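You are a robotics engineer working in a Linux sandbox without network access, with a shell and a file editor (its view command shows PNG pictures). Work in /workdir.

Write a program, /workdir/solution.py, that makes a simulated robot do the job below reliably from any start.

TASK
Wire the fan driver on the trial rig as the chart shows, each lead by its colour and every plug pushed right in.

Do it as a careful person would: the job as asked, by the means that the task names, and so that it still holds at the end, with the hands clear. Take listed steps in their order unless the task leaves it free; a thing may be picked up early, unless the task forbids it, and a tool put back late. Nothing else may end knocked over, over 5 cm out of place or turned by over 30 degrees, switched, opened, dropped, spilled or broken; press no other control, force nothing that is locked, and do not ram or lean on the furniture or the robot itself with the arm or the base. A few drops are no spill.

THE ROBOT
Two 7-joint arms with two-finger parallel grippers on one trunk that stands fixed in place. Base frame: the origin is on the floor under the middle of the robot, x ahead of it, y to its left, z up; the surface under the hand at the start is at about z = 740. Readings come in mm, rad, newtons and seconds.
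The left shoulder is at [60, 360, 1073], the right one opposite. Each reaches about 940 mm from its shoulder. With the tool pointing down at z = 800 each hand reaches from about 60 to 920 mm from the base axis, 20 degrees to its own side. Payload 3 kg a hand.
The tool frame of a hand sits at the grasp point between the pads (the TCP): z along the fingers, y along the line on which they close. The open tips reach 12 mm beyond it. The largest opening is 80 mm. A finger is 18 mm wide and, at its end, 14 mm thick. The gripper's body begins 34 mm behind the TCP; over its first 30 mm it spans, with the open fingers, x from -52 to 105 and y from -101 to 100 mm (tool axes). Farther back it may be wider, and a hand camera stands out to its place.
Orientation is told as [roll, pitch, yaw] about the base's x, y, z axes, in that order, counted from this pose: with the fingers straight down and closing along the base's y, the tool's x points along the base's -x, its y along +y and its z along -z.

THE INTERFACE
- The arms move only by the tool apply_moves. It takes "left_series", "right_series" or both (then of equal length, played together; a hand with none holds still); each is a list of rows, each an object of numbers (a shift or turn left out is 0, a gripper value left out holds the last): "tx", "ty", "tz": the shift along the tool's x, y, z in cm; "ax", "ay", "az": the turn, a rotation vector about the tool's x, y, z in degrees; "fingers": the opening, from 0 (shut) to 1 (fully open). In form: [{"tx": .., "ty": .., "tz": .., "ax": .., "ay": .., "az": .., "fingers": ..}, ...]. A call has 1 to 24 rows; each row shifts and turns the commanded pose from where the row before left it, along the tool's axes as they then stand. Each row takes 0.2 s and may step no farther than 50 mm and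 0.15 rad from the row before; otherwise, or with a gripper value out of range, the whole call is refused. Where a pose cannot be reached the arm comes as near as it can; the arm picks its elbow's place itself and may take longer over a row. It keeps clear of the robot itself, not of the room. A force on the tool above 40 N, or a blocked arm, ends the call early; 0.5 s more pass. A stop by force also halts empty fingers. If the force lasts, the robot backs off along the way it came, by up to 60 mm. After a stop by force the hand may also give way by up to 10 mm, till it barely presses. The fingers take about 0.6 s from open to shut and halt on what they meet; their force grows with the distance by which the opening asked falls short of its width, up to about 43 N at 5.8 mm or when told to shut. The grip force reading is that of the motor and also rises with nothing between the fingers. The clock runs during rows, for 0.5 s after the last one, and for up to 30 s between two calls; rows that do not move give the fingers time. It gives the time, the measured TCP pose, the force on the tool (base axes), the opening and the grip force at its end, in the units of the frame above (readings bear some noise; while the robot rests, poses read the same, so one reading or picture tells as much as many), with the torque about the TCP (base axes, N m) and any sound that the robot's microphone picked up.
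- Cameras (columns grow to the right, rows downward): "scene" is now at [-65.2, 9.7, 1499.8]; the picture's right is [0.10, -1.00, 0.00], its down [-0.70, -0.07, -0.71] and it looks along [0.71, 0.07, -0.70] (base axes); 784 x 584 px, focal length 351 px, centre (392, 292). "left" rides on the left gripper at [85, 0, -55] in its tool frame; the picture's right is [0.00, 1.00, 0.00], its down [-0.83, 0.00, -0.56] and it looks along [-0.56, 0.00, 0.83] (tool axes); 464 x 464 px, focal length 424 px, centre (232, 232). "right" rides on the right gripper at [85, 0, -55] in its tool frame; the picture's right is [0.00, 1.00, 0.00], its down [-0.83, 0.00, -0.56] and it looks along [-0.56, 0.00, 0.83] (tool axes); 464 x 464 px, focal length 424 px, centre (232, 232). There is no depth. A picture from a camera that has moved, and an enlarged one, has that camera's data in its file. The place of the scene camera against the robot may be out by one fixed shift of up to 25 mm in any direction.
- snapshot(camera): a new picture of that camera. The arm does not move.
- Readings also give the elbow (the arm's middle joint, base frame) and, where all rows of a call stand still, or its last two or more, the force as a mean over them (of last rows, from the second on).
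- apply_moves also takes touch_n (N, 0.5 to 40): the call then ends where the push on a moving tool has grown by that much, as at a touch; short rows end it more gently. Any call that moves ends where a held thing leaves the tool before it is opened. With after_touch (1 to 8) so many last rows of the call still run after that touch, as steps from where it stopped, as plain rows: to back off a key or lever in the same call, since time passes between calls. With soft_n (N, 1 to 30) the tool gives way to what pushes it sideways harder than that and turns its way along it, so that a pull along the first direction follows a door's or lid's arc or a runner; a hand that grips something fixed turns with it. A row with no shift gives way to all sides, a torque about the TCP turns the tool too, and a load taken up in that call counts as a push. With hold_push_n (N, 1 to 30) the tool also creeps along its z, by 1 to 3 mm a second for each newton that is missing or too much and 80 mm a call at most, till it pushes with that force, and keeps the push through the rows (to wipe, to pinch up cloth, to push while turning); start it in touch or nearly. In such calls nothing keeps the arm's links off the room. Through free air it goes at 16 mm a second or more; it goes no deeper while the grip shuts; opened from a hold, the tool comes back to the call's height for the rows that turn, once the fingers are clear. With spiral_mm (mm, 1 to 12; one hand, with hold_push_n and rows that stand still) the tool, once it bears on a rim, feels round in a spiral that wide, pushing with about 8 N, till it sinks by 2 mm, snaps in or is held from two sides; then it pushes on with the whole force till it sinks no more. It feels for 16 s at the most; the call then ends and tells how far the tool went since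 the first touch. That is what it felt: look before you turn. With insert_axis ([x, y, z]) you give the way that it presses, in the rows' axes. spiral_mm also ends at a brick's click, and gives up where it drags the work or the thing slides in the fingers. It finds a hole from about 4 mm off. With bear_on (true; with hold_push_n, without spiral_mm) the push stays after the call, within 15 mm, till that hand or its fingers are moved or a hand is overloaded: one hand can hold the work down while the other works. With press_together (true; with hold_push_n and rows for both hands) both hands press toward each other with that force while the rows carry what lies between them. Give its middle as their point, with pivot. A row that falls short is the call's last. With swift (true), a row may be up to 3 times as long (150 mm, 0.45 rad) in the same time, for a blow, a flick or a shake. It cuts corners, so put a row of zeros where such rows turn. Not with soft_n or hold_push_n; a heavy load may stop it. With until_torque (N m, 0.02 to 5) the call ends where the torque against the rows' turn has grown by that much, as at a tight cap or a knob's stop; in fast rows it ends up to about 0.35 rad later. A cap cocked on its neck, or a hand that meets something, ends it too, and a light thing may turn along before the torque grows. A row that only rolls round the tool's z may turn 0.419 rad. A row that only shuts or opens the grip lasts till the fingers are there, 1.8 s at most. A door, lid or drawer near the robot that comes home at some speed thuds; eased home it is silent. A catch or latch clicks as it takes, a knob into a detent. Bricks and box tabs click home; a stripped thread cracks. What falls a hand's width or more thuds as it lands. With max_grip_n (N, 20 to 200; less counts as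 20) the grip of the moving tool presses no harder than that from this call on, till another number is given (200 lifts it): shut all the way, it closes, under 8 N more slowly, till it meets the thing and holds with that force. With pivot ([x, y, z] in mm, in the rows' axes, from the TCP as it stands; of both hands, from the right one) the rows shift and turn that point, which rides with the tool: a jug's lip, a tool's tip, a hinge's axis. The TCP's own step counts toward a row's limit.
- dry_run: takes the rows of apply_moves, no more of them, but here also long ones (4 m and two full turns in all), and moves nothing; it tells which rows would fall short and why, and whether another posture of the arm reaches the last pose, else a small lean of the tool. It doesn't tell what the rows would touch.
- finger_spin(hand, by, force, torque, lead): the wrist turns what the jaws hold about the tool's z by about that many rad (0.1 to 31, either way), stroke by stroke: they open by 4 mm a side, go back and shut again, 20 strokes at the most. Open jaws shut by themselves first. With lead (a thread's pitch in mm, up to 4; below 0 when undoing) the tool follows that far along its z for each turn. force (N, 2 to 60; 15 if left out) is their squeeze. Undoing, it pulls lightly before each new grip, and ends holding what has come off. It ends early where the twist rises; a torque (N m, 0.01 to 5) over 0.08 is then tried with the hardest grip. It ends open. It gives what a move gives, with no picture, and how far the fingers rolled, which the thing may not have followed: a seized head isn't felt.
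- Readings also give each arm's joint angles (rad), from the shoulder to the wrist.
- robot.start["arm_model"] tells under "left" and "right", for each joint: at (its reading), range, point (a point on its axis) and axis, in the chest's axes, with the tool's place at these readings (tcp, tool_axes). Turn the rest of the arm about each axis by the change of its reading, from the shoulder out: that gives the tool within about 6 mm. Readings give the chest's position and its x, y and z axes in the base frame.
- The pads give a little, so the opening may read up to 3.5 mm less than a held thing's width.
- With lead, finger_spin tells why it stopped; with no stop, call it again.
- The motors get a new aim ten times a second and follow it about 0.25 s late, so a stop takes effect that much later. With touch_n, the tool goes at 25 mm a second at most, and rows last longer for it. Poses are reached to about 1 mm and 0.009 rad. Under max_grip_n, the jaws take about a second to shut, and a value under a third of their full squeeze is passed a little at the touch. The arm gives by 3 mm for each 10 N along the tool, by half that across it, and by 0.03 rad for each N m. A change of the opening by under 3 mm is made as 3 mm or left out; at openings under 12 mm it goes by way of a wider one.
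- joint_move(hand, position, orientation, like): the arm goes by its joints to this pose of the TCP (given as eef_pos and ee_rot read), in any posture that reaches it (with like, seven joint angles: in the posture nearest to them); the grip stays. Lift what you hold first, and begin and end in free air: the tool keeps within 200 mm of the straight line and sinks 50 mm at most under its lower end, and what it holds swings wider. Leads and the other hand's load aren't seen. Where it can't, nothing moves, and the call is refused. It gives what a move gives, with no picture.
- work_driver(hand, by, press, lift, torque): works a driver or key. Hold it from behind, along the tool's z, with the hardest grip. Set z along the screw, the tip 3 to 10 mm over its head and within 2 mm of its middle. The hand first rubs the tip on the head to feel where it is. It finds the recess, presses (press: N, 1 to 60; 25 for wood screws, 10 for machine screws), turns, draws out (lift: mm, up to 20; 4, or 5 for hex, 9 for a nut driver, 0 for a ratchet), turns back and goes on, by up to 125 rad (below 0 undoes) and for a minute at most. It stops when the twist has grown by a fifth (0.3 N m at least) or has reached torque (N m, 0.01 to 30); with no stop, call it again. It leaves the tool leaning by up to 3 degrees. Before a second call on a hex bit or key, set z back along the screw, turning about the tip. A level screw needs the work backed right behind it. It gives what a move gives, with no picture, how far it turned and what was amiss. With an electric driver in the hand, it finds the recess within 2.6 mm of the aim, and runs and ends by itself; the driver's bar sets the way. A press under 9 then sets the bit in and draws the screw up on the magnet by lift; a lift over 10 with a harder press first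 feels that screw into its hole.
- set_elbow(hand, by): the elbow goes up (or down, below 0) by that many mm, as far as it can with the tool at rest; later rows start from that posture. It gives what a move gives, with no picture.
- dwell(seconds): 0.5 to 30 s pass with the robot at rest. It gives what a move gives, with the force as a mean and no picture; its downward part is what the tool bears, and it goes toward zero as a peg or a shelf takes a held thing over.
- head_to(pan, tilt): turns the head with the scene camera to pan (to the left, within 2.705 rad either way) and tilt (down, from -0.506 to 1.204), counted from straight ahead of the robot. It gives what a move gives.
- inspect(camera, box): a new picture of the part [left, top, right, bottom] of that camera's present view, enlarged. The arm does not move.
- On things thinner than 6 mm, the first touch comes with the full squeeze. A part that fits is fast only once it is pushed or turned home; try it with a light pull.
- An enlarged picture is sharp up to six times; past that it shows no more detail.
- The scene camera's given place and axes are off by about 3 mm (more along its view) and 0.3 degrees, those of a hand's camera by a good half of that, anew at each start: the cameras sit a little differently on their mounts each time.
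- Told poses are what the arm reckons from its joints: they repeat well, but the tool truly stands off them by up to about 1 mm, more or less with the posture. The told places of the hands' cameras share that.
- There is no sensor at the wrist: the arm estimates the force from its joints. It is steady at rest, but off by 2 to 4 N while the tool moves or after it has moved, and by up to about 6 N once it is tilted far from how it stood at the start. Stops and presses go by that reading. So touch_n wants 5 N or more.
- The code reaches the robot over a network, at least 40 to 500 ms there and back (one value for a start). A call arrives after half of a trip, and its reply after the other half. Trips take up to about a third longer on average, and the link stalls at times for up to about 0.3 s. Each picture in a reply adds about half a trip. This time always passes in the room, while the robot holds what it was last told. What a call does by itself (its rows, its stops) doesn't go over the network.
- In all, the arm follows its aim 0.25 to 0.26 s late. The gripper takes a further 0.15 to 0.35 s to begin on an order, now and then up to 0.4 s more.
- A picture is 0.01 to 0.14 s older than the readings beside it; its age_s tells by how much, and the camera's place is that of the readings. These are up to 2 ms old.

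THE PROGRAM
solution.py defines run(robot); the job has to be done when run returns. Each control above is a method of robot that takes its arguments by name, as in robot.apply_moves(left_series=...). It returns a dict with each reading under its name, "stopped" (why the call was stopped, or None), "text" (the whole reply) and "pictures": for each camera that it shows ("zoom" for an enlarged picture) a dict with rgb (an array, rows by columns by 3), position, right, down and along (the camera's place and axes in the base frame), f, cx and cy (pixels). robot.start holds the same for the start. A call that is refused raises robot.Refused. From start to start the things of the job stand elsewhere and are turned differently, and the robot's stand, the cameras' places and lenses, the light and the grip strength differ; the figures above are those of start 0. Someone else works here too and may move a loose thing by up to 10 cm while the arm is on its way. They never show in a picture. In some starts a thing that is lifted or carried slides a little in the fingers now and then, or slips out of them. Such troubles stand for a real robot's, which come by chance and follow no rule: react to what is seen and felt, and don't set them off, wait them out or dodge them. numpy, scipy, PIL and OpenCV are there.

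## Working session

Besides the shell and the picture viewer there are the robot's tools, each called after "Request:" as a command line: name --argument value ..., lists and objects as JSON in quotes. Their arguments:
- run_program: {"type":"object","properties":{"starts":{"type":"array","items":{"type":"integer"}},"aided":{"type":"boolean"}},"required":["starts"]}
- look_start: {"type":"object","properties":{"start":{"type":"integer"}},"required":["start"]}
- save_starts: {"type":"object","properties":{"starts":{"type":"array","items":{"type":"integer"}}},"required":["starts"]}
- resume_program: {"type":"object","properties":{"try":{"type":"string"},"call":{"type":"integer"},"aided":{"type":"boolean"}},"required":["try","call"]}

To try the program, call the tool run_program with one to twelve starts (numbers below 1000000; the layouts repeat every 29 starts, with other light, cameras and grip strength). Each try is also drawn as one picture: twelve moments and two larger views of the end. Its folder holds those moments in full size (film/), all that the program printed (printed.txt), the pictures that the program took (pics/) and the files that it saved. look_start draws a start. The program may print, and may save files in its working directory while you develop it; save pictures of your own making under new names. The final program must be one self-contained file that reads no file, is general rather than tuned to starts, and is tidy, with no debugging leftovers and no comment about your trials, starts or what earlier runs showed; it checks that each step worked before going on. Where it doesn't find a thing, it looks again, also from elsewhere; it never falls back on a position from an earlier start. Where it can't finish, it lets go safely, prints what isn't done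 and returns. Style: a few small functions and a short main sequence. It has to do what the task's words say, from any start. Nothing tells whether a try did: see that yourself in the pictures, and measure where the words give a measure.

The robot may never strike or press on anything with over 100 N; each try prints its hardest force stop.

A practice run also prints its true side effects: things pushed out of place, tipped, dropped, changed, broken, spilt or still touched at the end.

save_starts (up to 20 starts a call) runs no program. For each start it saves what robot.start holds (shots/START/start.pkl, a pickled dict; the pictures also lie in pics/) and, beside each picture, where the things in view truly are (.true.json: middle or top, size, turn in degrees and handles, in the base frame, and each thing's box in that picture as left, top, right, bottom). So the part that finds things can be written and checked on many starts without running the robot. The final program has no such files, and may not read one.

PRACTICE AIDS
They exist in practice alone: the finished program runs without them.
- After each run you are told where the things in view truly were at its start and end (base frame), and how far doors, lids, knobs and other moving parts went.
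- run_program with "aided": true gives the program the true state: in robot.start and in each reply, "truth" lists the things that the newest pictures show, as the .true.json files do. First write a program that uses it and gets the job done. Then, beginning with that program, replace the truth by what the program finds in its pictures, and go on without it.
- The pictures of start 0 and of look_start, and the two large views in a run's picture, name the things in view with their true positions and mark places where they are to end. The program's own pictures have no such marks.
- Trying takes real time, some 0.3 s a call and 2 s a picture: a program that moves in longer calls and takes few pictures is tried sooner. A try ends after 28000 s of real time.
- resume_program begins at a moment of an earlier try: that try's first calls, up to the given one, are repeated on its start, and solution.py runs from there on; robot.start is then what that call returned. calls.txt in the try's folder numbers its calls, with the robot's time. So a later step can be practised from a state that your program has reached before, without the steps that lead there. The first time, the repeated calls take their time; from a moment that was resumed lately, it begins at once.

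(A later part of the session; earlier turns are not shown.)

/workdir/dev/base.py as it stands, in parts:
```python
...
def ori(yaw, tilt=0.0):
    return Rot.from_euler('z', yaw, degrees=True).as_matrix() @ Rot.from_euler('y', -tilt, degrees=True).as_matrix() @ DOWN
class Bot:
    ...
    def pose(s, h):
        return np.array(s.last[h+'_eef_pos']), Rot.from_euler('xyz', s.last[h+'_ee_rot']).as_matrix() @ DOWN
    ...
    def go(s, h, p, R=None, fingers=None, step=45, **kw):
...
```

Request:
run_program --starts '[0]' --aided true

```text
start 0: the program ran to its end; ended at 16 s after 16 calls; force stops 0; side effects: none; picture: runs/004_start0/film.png
truly, at the start (base frame, mm): red lead middle [616.0, 149.0, 743.0]; red plug middle [593.0, 404.0, 747.0], turned -161.0 degrees; red plug middle [643.0, -105.0, 747.0], turned 6.0 degrees; blue lead middle [662.0, -20.0, 743.0]; blue plug middle [672.0, 195.0, 747.0], turned 168.0 degrees; blue plug middle [652.0, -237.0, 747.0], turned 4.0 degrees; green lead middle [535.0, 217.0, 743.0]; green plug middle [548.0, 468.0, 747.0], turned 177.0 degrees; green plug middle [523.0, -34.0, 747.0], turned -2.0 degrees; yellow lead middle [585.0, 174.0, 743.0]; yellow plug middle [608.0, 475.0, 747.0], turned -4.0 degrees; yellow plug middle [567.0, -126.0, 747.0], turned 175.0 degrees
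truly, at the end (base frame, mm): red lead middle [616.0, 149.0, 743.0]; red plug middle [593.0, 404.0, 747.0], turned -161.0 degrees; red plug middle [643.0, -105.0, 747.0], turned 6.0 degrees; blue lead middle [662.0, -20.0, 743.0]; blue plug middle [672.0, 195.0, 747.0], turned 168.0 degrees; blue plug middle [652.0, -237.0, 747.0], turned 4.0 degrees; green lead middle [535.0, 217.0, 743.0]; green plug middle [548.0, 468.0, 747.0], turned 177.0 degrees; green plug middle [523.0, -34.0, 747.0], turned -2.0 degrees; yellow lead middle [585.0, 174.0, 743.0]; yellow plug middle [608.0, 475.0, 747.0], turned -4.0 degrees; yellow plug middle [567.0, -126.0, 747.0], turned 175.0 degrees
['Refused', 'start']
left go [ 450  480 1050] -> [ 449.8  479.9 1050.2] rot [-0.002, 0.002, -0.002] F [-1.0, -0.9, -0.6] gap 79.9 stop None [] t 1.6 0.8 q [-0.105, -0.407, -0.187, 2.543, -0.086, 1.004, -0.234]
clock: 1.6
left_eef_pos: [449.8, 479.9, 1050.2]
left_ee_rot: [-0.002, 0.002, -0.002]
left_wrist_force: [-1.0, -0.9, -0.6]
left_ft_torque: [0.03, -0.12, -0.15]
left_finger_gap: 79.9
left_finger_force: 0.2
left_joint angles: [-0.105, -0.407, -0.187, 2.543, -0.086, 1.004, -0.234]
left_elbow: [8.1, 370.2, 1395.1]
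right_eef_pos: [481.0, -64.4, 1032.0]
right_ee_rot: [0.0, 0.0, 0.0]
right_wrist_force: [-0.2, -0.2, -0.3]
right_ft_torque: [-0.05, 0.06, 0.08]
right_finger_gap: 79.9
right_finger_force: 0.2
right_joint angles: [0.538, -0.054, 0.075, 2.241, 0.005, 0.956, 0.609]
right_elbow: [113.1, -322.1, 1393.0]
left joints allow a turn about the tool's z of: [4.189, -2.443]
chest position: [-0.1, -0.0, 1073.0]
chest axes: [[1.0, 0.0001, -0.0001], [-0.0001, 1.0, 0.0002], [0.0001, -0.0002, 1.0]]
head pan, tilt: [0.098, 0.782]
right go [ 450 -400 1050] -> [ 448.9 -400.  1049.9] rot [0.003, 0.0, 0.0] F [-0.2, 1.2, 1.4] gap 79.9 stop None [] t 3.8 1.1 q [0.227, -0.48, -0.319, 2.59, -0.166, 1.018, 0.03]
5.31 times; it has an f, cx and cy of its own {'position': array([ -65.3,    9.3, 1499.8]), 'right': array([ 9.750e-02, -9.952e-01, -2.000e-04]), 'down': array([-0.701 , -0.0686, -0.7099]), 'along': array([ 0.7065,  0.0694, -0.7043]), 'f': 1863.3, 'cx': 588.4, 'cy': 833.5, 'age_s': 0.088, 'rgb': (584, 784, 3)} 0.6260204315185547
taken
right go [ 620 -100  850] -> [ 621.4 -101.6  848.6] rot [-0.004, -0.262, -0.002] F [0.0, 1.0, 0.9] gap 79.9 stop None [] t 7.9 1.5 q [0.56, 0.475, -0.129, 2.129, -0.195, 0.312, 0.635]
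2.00 times; it has an f, cx and cy of its own {'position': array([ 524.7, -101.1,  878.5]), 'right': array([ 0.003 ,  1.    , -0.0032]), 'down': array([6.534e-01, 4.000e-04, 7.571e-01]), 'along': array([ 0.7571, -0.0044, -0.6534]), 'f': 848.4, 'cx': 232.0, 'cy': 232.0, 'age_s': 0.092, 'rgb': (464, 464, 3)}
right go [530 -34 800] -> [529.6 -34.  800.7] rot [0.0, -0.002, -1.573] F [-0.4, -0.6, 0.0] gap 79.9 stop None [] t 12.1 1.8 q [0.955, 0.553, -0.328, 2.114, 0.342, 0.525, 1.944]
left go [560 260 900] -> [560.5 260.4 899.8] rot [0.0, -0.438, -1.569] F [-1.0, 0.9, -0.4] gap 79.9 stop None [] t 15.5 1.5 q [0.353, 0.18, -0.243, 2.347, 0.77, 0.721, -2.068]
```

```bash
cd /workdir; ls -R runs/004_start0; cat runs/004_start0/calls.txt; cat > dev/tile.py <<'E'
import sys,numpy as np,cv2
from PIL import Image
out=sys.argv[1]; cols=int(sys.argv[2]); sc=float(sys.argv[3])
ims=[]
for f in sys.argv[4:]:
    im=np.array(Image.open(f).convert('RGB'))
    if sc!=1: im=cv2.resize(im,None,fx=sc,fy=sc,interpolation=cv2.INTER_AREA if sc<1 else cv2.INTER_CUBIC)
    cv2.putText(im,f.split('/')[-1][:-4],(3,14),0,0.5,(255,0,255),1)
    ims.append(im)
H=max(i.shape[0] for i in ims);W=max(i.shape[1] for i in ims)
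rows=(len(ims)+cols-1)//cols
o=np.zeros((rows*H,cols*W,3),np.uint8)
for k,i in enumerate(ims): o[k//cols*H:k//cols*H+i.shape[0],k%cols*W:k%cols*W+i.shape[1]]=i
Image.fromarray(o).save(out)
E
python3 dev/tile.py dev/a.png 2 1 $(ls runs/004_start0/pics/*zoom.png | head -4)
```

```text
runs/004_start0:
calls.txt
film
film.png
pics
printed.txt
solution.py

runs/004_start0/film:
00_0s.png
01_0s.png
02_5s.png
03_5s.png
04_5s.png
05_12s.png
06_12s.png
07_16s.png
08_16s.png
09_16s.png
10_16s.png
11_16s.png

runs/004_start0/pics:
000_left.json
000_left.png
000_right.json
000_right.png
000_scene.json
000_scene.png
003_zoom.json
003_zoom.png
004_zoom.json
004_zoom.png
005_zoom.json
005_zoom.png
006_zoom.json
006_zoom.png
007_scene.json
007_scene.png
009_right.json
009_right.png
010_zoom.json
010_zoom.png
013_right.json
013_right.png
014_zoom.json
014_zoom.png
016_left.json
016_left.png
017_scene.json
017_scene.png
1 1.6 s apply_moves
2 3.8 s apply_moves
3 4.0 s inspect
4 4.1 s inspect
5 4.3 s inspect
6 4.5 s inspect
7 4.7 s snapshot
8 7.9 s apply_moves
9 8.1 s snapshot
10 8.2 s inspect
11 12.1 s apply_moves
12 12.2 s snapshot
13 12.4 s inspect
14 15.5 s apply_moves
15 15.6 s snapshot
16 15.8 s snapshot
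```

View /workdir/dev/a.png

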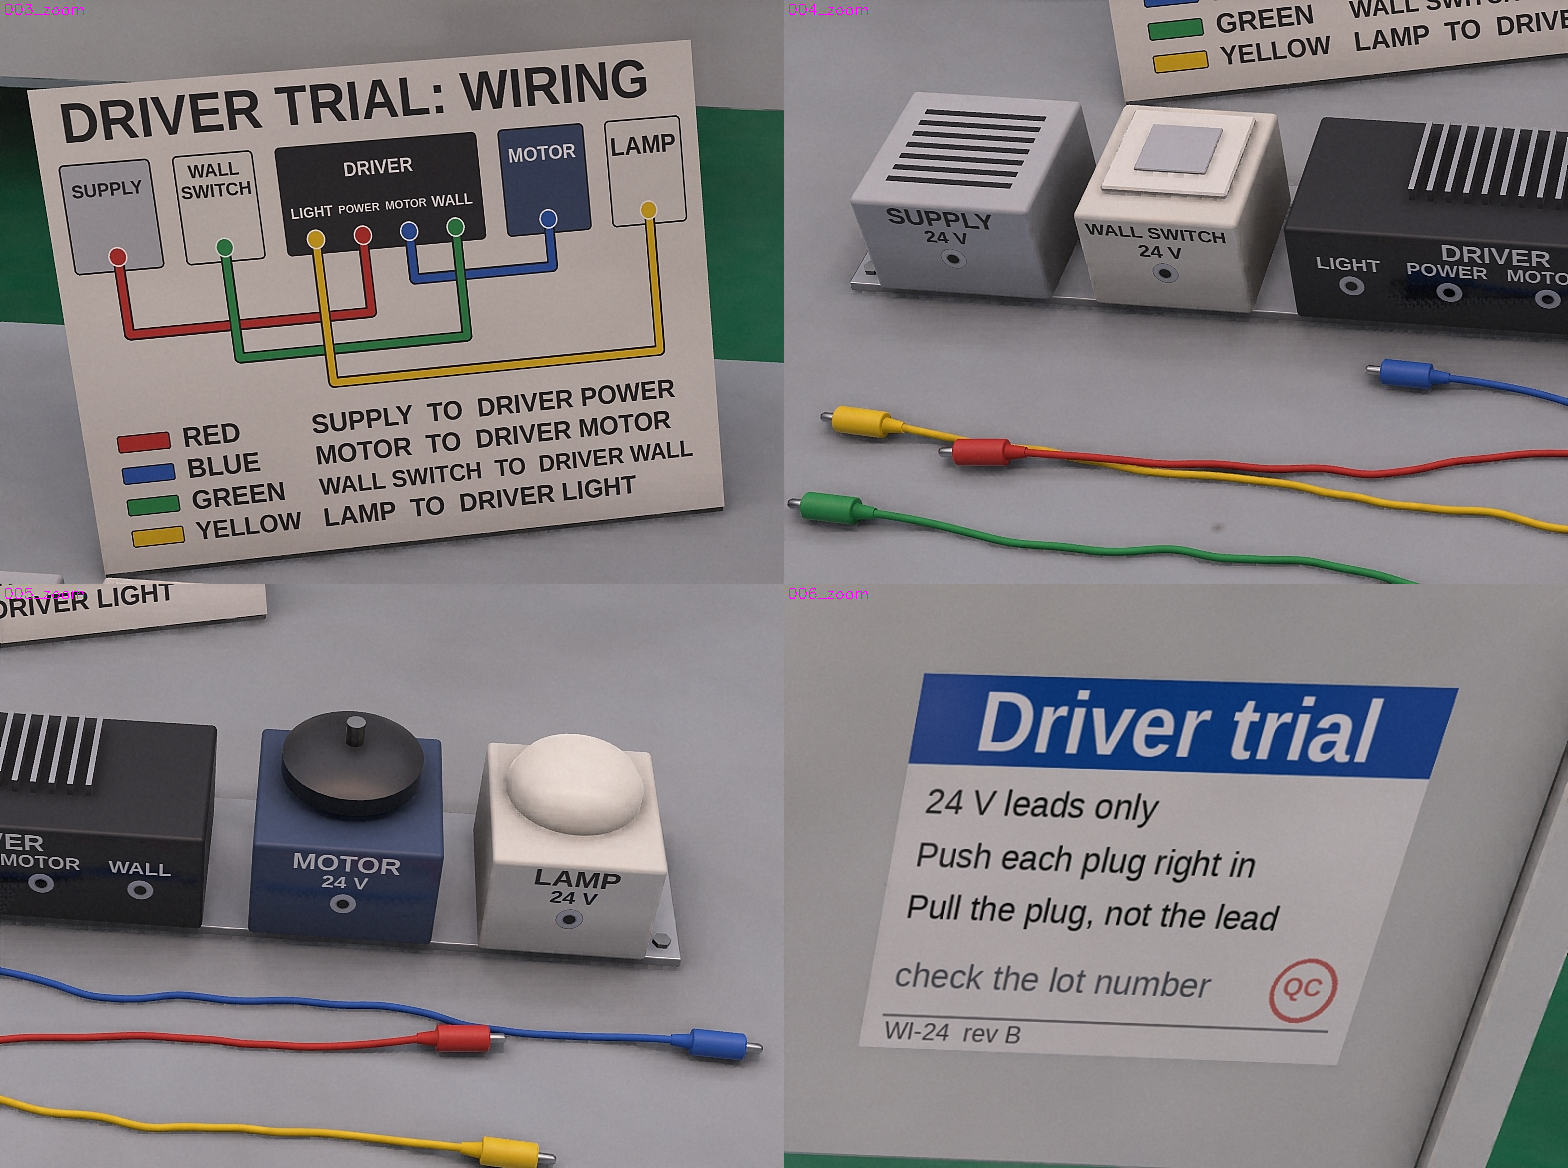

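```bash
cd /workdir; P=runs/004_start0/pics; python3 dev/tile.py dev/a.png 3 1.3 $P/009_right.png $P/010_zoom.png $P/013_right.png $P/014_zoom.png $P/016_left.png
```

```text
(no output)
```

View /workdir/dev/a.png

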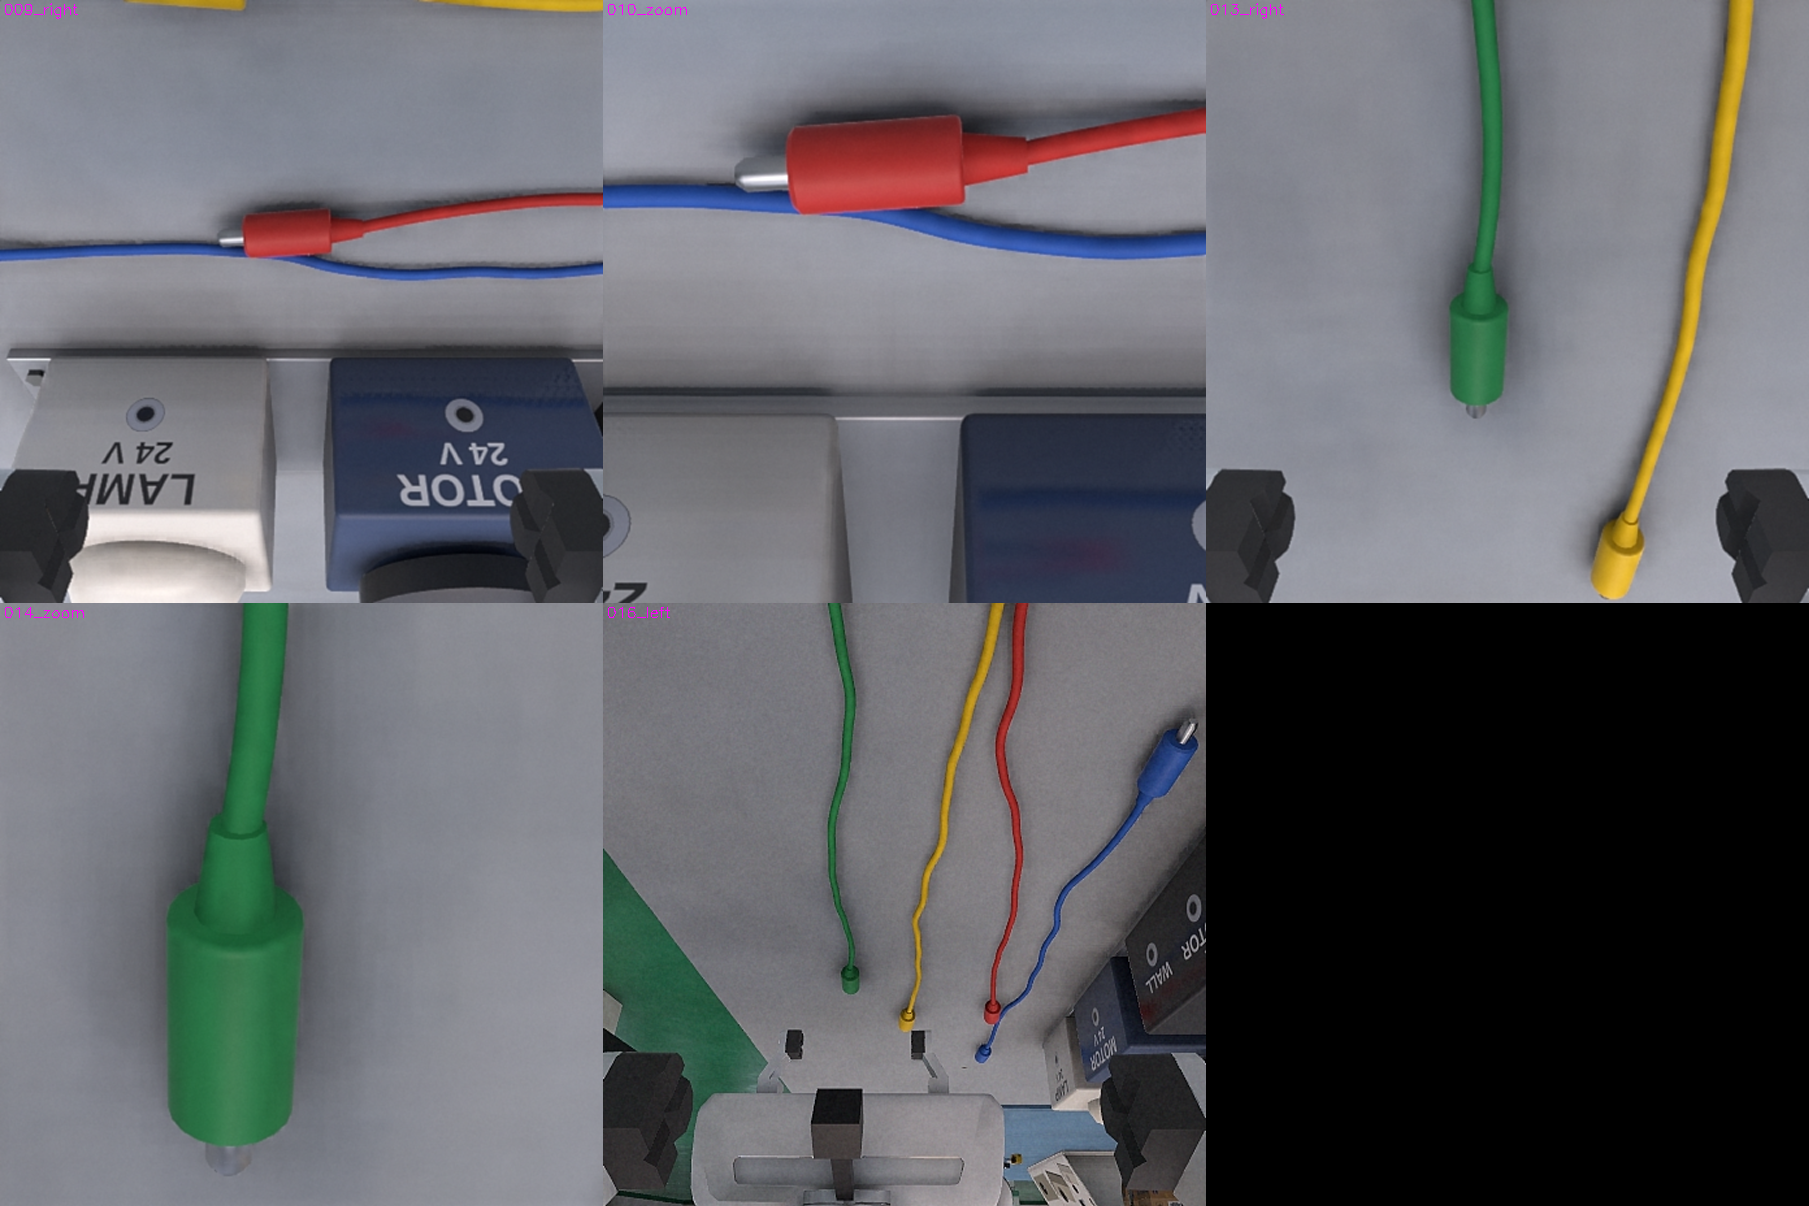

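View /workdir/runs/004_start0/film.png

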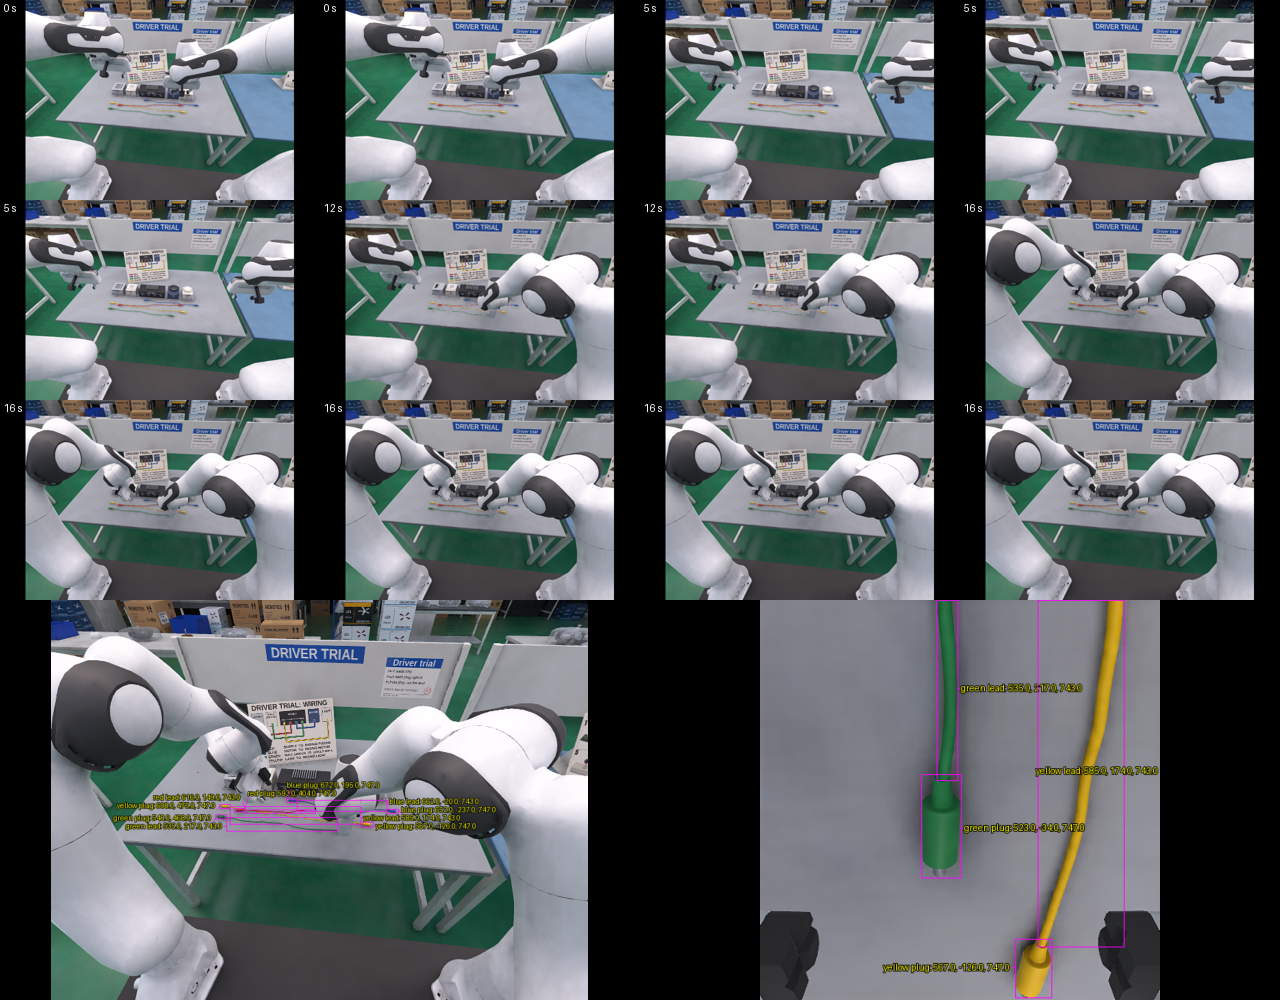

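```bash
cd /workdir; cat dev/base.py > solution.py; cat >> solution.py <<'E'
def run(robot):
    b=Bot(robot)
    P={}
    def snap(n,c,box=None):
        r=robot.snapshot(camera=c) if box is None else robot.inspect(camera=c,box=box)
        P[n]=(list(r['pictures'].values())[0],{h:b.pose(h) for h in('left','right')})
    b.go('left',[450,480,1050],ori(0))
    for i,y in enumerate([-130,-40,50,140]):
        b.go('right',[600,y,830],ori(0,25)); snap(f'r{i}','right')
    b.go('right',[640,50,950],ori(0,0)); snap('rtop','right')
    b.go('right',[640,-120,950],ori(0,0)); snap('rtop2','right')
    b.go('right',[550,-100,900],ori(0,0))
    for i,y in enumerate([330,240,150]):
        b.go('left',[600,y,830],ori(0,25)); snap(f'l{i}','left')
    b.go('left',[640,280,950],ori(0,0)); snap('ltop','left')
    b.go('left',[550,300,950],ori(-90,56)); 
    b.go('right',[550,-50,910],ori(0,0),fingers=0.18)
    robot.dwell(seconds=1)
    snap('side','left'); snap('sidez','left',[132,132,332,332])
    snap('own','right')
    b.go('right',[550,-50,910],ori(-90,0),fingers=0.18)
    snap('back','left'); snap('backz','left',[132,132,332,332])
    pickle.dump(P,open('P.pkl','wb'))
E
```

```text
(no output)
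```

Request:
run_program --starts '[0]'

```text
start 0: the program ran to its end; ended at 32 s after 31 calls; force stops 0; side effects: none; picture: runs/005_start0/film.png
truly, at the start (base frame, mm): red lead middle [616.0, 149.0, 743.0]; red plug middle [593.0, 404.0, 747.0], turned -161.0 degrees; red plug middle [643.0, -105.0, 747.0], turned 6.0 degrees; blue lead middle [662.0, -20.0, 743.0]; blue plug middle [672.0, 195.0, 747.0], turned 168.0 degrees; blue plug middle [652.0, -237.0, 747.0], turned 4.0 degrees; green lead middle [535.0, 217.0, 743.0]; green plug middle [548.0, 468.0, 747.0], turned 177.0 degrees; green plug middle [523.0, -34.0, 747.0], turned -2.0 degrees; yellow lead middle [585.0, 174.0, 743.0]; yellow plug middle [608.0, 475.0, 747.0], turned -4.0 degrees; yellow plug middle [567.0, -126.0, 747.0], turned 175.0 degrees
truly, at the end (base frame, mm): red lead middle [616.0, 149.0, 743.0]; red plug middle [593.0, 404.0, 747.0], turned -161.0 degrees; red plug middle [643.0, -105.0, 747.0], turned 6.0 degrees; blue lead middle [662.0, -20.0, 743.0]; blue plug middle [672.0, 195.0, 747.0], turned 168.0 degrees; blue plug middle [652.0, -237.0, 747.0], turned 4.0 degrees; green lead middle [535.0, 217.0, 743.0]; green plug middle [548.0, 468.0, 747.0], turned 177.0 degrees; green plug middle [523.0, -34.0, 747.0], turned -2.0 degrees; yellow lead middle [585.0, 174.0, 743.0]; yellow plug middle [608.0, 475.0, 747.0], turned -4.0 degrees; yellow plug middle [567.0, -126.0, 747.0], turned 175.0 degrees
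4]
right go [ 600 -130  830] -> [ 600.  -129.8  830.3] rot [0.0, -0.435, 0.001] F [0.2, -0.3, 0.8] gap 79.9 stop None [] t 3.6 1.0 q [0.686, 0.485, -0.351, 2.269, -0.705, 0.01, 1.11]
right go [600 -40 830] -> [600.  -40.3 829.5] rot [-0.003, -0.434, 0.0] F [-1.5, 0.0, 0.5] gap 79.9 stop None [] t 4.8 0.6 q [0.784, 0.553, -0.284, 2.121, -0.623, 0.145, 1.169]
right go [600  50 830] -> [601.   49.9 830.5] rot [0.005, -0.442, -0.004] F [-0.8, 0.1, 0.3] gap 79.9 stop None [] t 7.0 1.0 q [0.85, 0.649, -0.22, 1.918, -0.546, 0.278, 1.204]
right go [600 140 830] -> [599.9 139.3 829.3] rot [-0.003, -0.433, 0.005] F [-1.4, 0.0, 1.2] gap 79.9 stop None [] t 8.6 0.7 q [0.899, 0.787, -0.154, 1.646, -0.471, 0.454, 1.201]
right go [640  50 950] -> [638.5  50.9 950.3] rot [0.007, 0.0, -0.005] F [0.0, 0.6, -0.5] gap 79.9 stop None [] t 10.2 0.7 q [0.515, 0.616, 0.129, 1.499, -0.079, 1.028, 0.665]
right go [ 640 -120  950] -> [ 640.4 -119.5  951.4] rot [-0.003, -0.002, 0.0] F [-0.5, 0.0, -0.6] gap 79.9 stop None [] t 12.5 1.1 q [0.318, 0.37, 0.082, 1.888, -0.044, 0.885, 0.422]
right go [ 550 -100  900] -> [ 549.8 -100.8  899.4] rot [-0.005, -0.005, 0.0] F [0.4, 0.6, -0.1] gap 79.9 stop None [] t 13.9 0.7 q [0.377, 0.267, 0.112, 2.206, -0.058, 0.668, 0.529]
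left go [600 330 830] -> [600.6 331.2 830.3] rot [0.0, -0.44, 0.004] F [-0.5, 0.2, 0.8] gap 79.9 stop None [] t 16.3 1.2 q [0.136, 0.401, -0.049, 2.491, 0.127, -0.187, -0.03]
left go [600 240 830] -> [599.8 240.1 830.1] rot [0.002, -0.438, 0.002] F [0.1, -1.2, 0.6] gap 79.9 stop None [] t 17.8 0.7 q [0.559, 0.438, -0.257, 2.44, 0.284, -0.143, 0.059]
left go [600 150 830] -> [600.4 150.8 830.3] rot [0.0, -0.436, 0.0] F [-0.3, 2.1, 0.1] gap 79.9 stop None [] t 19.2 0.7 q [0.904, 0.518, -0.435, 2.335, 0.368, -0.049, 0.192]
left go [640 280 950] -> [640.4 278.5 948.7] rot [-0.002, 0.0, -0.006] F [-0.4, 0.3, 0.1] gap 79.9 stop None [] t 21.8 1.2 q [0.679, 0.305, -0.56, 2.056, 0.218, 0.836, -0.014]
left go [550 300 950] -> [549.9 299.6 950.2] rot [0.005, -0.981, -1.572] F [-0.7, -2.2, -0.1] gap 79.9 stop None [] t 25.1 1.9 q [0.213, 0.187, -0.394, 2.293, 1.114, 1.269, -2.457]
right go [550 -50 910] -> [550.2 -49.5 909.8] rot [0.003, -0.002, 0.0] F [-0.8, -1.6, -0.2] gap 14.0 stop None [] t 26.7 1.0 q [0.429, 0.312, 0.138, 2.105, -0.061, 0.724, 0.606]
right go [550 -50 910] -> [550.3 -50.7 909.8] rot [-0.009, -0.002, -1.576] F [0.9, -0.3, -1.0] gap 14.0 stop None [] t 31.9 1.5 q [0.742, 0.318, -0.182, 2.096, 0.087, 0.742, 2.079]
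```

```bash
cd /workdir; cat > dev/v.py <<'E'
import pickle,numpy as np,cv2
from PIL import Image
def tile(ims,cols,out='dev/a.png',names=None,sc=1):
    ims=[cv2.resize(np.ascontiguousarray(i),None,fx=sc,fy=sc,interpolation=cv2.INTER_AREA if sc<1 else cv2.INTER_CUBIC) if sc!=1 else np.ascontiguousarray(i).copy() for i in ims]
    H=max(i.shape[0] for i in ims);W=max(i.shape[1] for i in ims)
    rows=(len(ims)+cols-1)//cols
    o=np.zeros((rows*H,cols*W,3),np.uint8)
    for k,i in enumerate(ims):
        if i.ndim==2: i=np.dstack([i]*3)
        if names: cv2.putText(i,str(names[k]),(3,14),0,0.5,(255,0,255),1)
        o[k//cols*H:k//cols*H+i.shape[0],k%cols*W:k%cols*W+i.shape[1]]=i
    Image.fromarray(o).save(out)
def ray(p,u,v):
    d=p['along']+p['right']*(u-p['cx'])/p['f']+p['down']*(v-p['cy'])/p['f']
    return d/np.linalg.norm(d)
def proj(p,X):
    X=np.asarray(X,float)-p['position']
    z=X@p['along']
    return np.stack([p['cx']+p['f']*(X@p['right'])/z,p['cy']+p['f']*(X@p['down'])/z],-1)
def tri(obs):
    A=np.zeros((3,3));b=np.zeros(3)
    for p,u,v in obs:
        d=ray(p,u,v);M=np.eye(3)-np.outer(d,d);A+=M;b+=M@p['position']
    return np.linalg.solve(A,b)
def loadpic(path):
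    import json
    p={k:(np.array(v) if isinstance(v,list) else v) for k,v in json.load(open(path[:-4]+'.json')).items()}
    p['rgb']=np.array(Image.open(path).convert('RGB'));return p
E
python3 - <<'E'
import sys; sys.path.insert(0,'dev')
from v import *
P=pickle.load(open('runs/005_start0/P.pkl','rb'))
n=['r0','r1','r2','r3','l0','l1','l2','rtop','rtop2','ltop']
tile([P[k][0]['rgb'] for k in n],4,'dev/a.png',n)
n=['side','sidez','own','back','backz']
tile([P[k][0]['rgb'] for k in n],3,'dev/b.png',n,1.3)
E
```

```text
(no output)
```

View /workdir/dev/a.png

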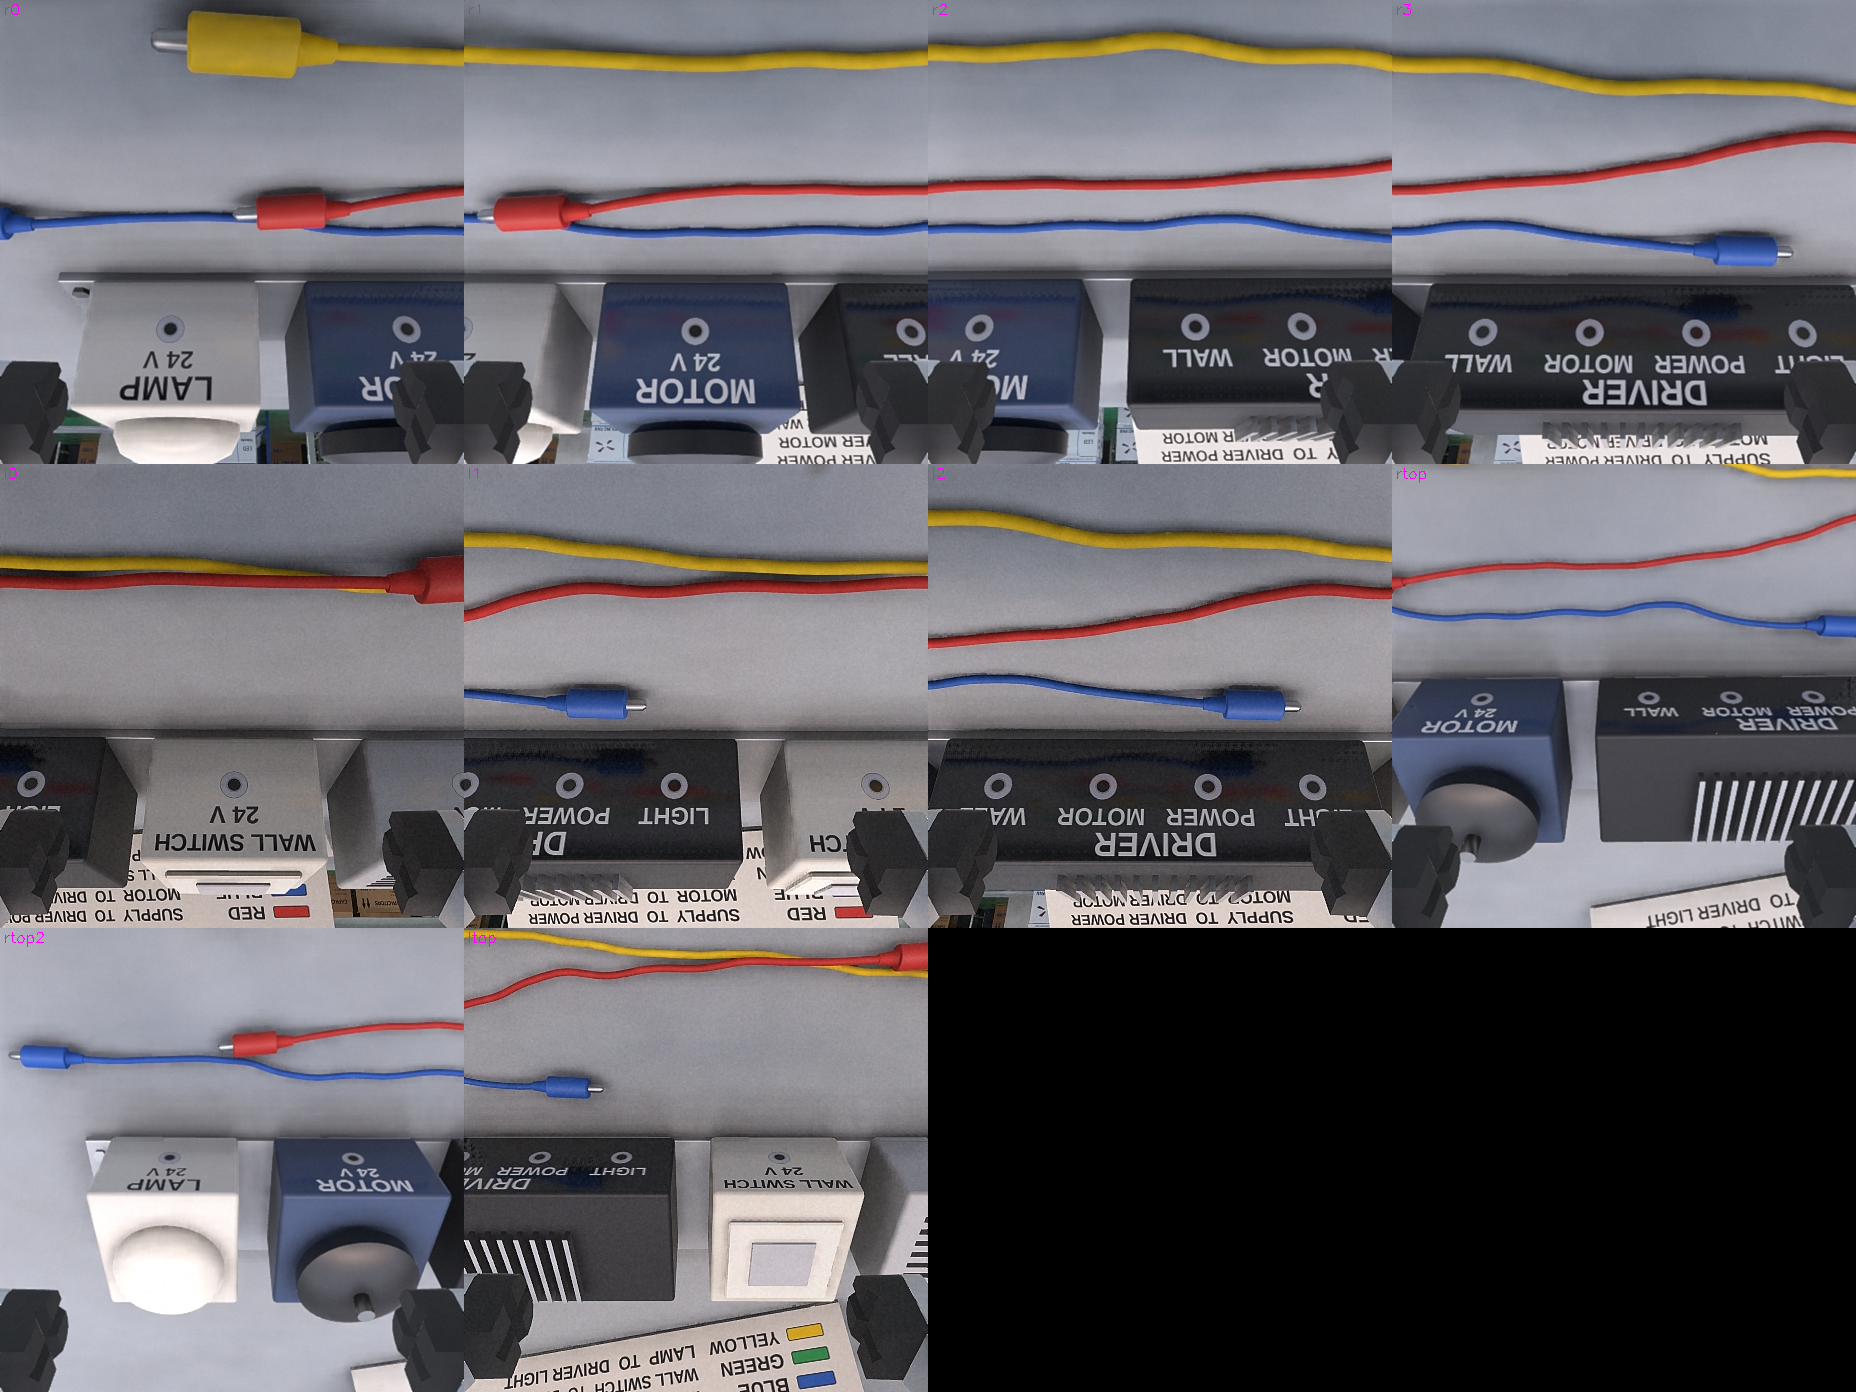

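View /workdir/dev/b.png

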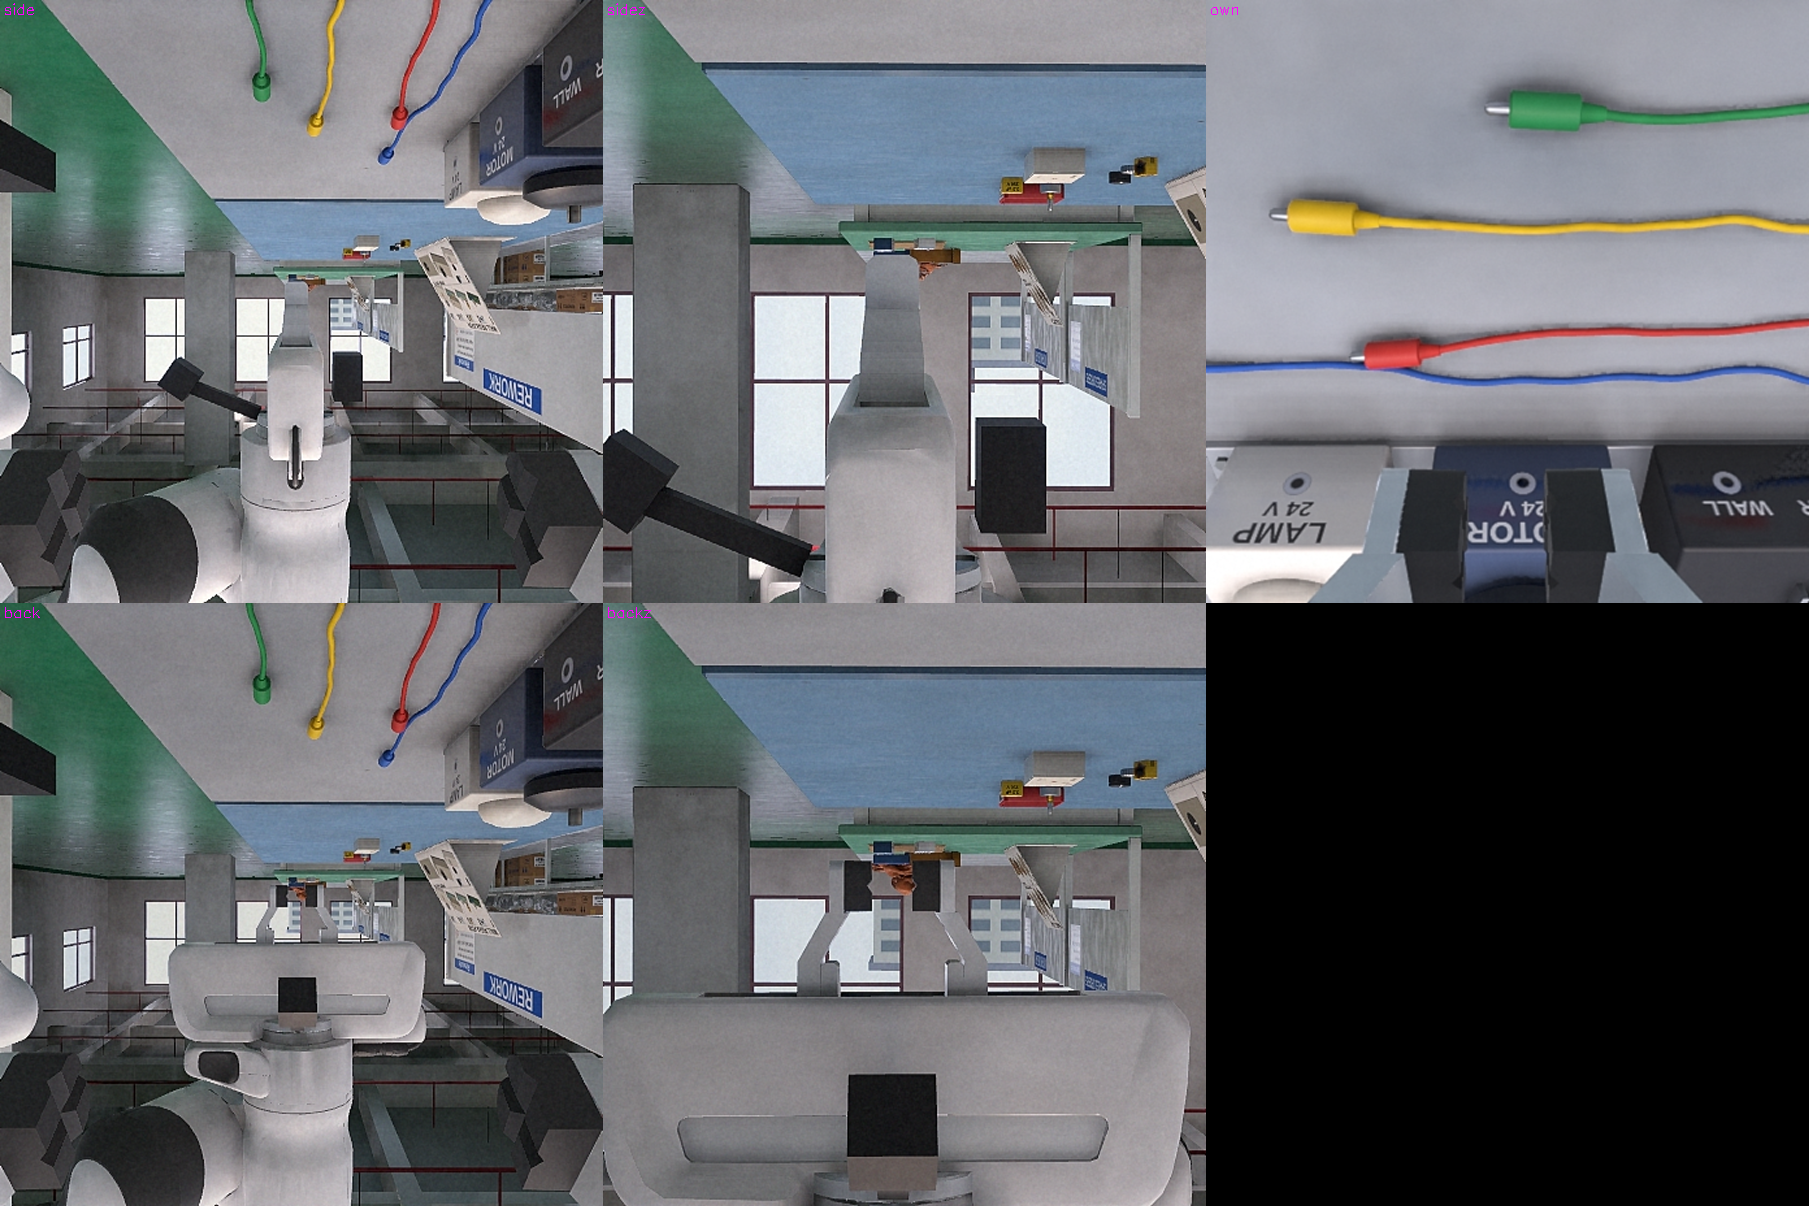

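```bash
cd /workdir; python3 - <<'E'
import sys; sys.path.insert(0,'dev')
from v import *
np.set_printoptions(precision=1,suppress=True)
PP=pickle.load(open('runs/005_start0/P.pkl','rb'))
P={k:v[0] for k,v in PP.items()}
n=['r0','r1','r2','r3','l0','l1','l2','rtop','rtop2','ltop']
def o(k,x,y):
    i=n.index(k); return (P[k],x-i%4*464,y-i//4*464)
print('lamp',tri([o('r0',170,329),o('rtop2',170,1157)]))
print('motor',tri([o('r0',406,329),o('r1',695,331),o('r2',979,328),o('rtop2',353,1158),o('rtop',1481,699)]))
print('wall',tri([o('r1',910,331),o('r2',1195,327),o('r3',1482,332),o('rtop',1649,697)]))
print('dmotor',tri([o('r2',1302,326),o('r3',1589,333),o('rtop',1731,696)]))
print('power',tri([o('r3',1696,333),o('rtop',1813,696)]),tri([o('l1',569,785),o('l2',1208,786),o('ltop',540,1157)]))
print('light',tri([o('l0',31,784),o('l1',674,785),o('l2',1312,787),o('ltop',622,1157)]))
print('switch',tri([o('l0',234,785),o('l1',875,786),o('ltop',779,1157)]))
def onx(ob,x):
    p,u,v=ob; d=ray(p,u,v); return p['position']+d*(x-p['position'][0])/d[0]
def onz(ob,z):
    p,u,v=ob; d=ray(p,u,v); return p['position']+d*(z-p['position'][2])/d[2]
X=720
for nm,ob in dict(lamp_tl=o('r0',72,404),lamp_tr=o('r0',260,404),lamp_bl=o('r0',95,283),mot_tl=o('r1',590,408),mot_tr=o('r1',800,408),drv_t=o('r2',1130,402),drv_l=o('l1',742,860),sw_l=o('l0',143,855),sw_r=o('l0',327,855)).items(): print(nm,onx(ob,X))
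print('fan',tri([o('rtop2',367,1316),o('rtop',1468,858)]))
# hand
def tool(ob,ax,val,key):
    p,u,v=ob; d=ray(p,u,v); t,R=PP[key][1]['right']
    c=R.T@(p['position']-t); d=R.T@d
    return c+d*(val-c[ax])/d[ax]
s=lambda x,y:(P['sidez'],(x-603)/1.3,y/1.3)
for nm,xy,yv in [('blk1',(976,418),20),('blk2',(1046,425),20),('blk3',(1046,533),20),('body1',(828,440),100),('body2',(955,440),100),('tip1',(868,257),20),('tip2',(918,257),20),('cam',(625,430),14),('cam2',(678,466),14)]:
    print(nm,tool(s(*xy),1,yv,'sidez'))
s=lambda x,y:(P['backz'],(x-603)/1.3,(y-603)/1.3)
for nm,xy,yv in [('bodyedge',(1170,995),12),('bodyedge2',(1190,1020),12),('tip',(955,861),9),('tipin',(913,861),9),('padtop',(913,911),9),('knuckle',(987,962),10),('g1',(872,876),9),('g2',(872,892),9),('g3',(867,884),9)]:
    print(nm,tool(s(*xy),0,yv,'backz'))
tile([P['backz']['rgb'][185:255,165:285],P['own']['rgb'][350:464,110:360],P['r0']['rgb'][350:464,0:90]],2,'dev/a.png',None,4)
E
```

```text
lamp [ 708.9 -160.5  775.4]
motor [709.3 -41.  775.5]
wall [709.3  68.1 775.4]
dmotor [709.5 122.  775.4]
power [710.3 176.3 775. ] [710.1 174.4 772. ]
light [710.5 228.3 772.1]
switch [709.9 332.1 773. ]
lamp_tl [ 720.  -207.1  809.4]
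lamp_tr [ 720.  -115.4  809.3]
lamp_bl [ 720.  -206.5  745.2]
mot_tl [720.  -91.1 810.3]
mot_tr [720.   10.9 810.1]
drv_t [720.   35.4 809.2]
drv_l [720.  262.3 807.4]
sw_l [720.  287.3 805. ]
sw_r [720.  378.1 805. ]
fan [770.3 -40.6 851.3]
blk1 [-24.9  20.  -41.5]
blk2 [-48.1  20.  -43.7]
blk3 [-48.3  20.  -79.5]
body1 [ 19.6 100.  -39.5]
body2 [-14.5 100.  -39.4]
tip1 [10.9 20.  11.6]
tip2 [-5.6 20.  11.7]
cam [ 92.3  14.  -46.4]
cam2 [ 74.5  14.  -58.5]
bodyedge [ 12.   90.5 -34.4]
bodyedge2 [ 12.   97.3 -42.9]
tip [ 9.  18.3 11.6]
tipin [ 9.   4.  11.7]
padtop [ 9.   3.9 -5.3]
knuckle [ 10.   28.8 -22.8]
g1 [  9.  -10.    6.7]
g2 [  9.  -10.    1.3]
g3 [  9.  -11.7   4. ]
```

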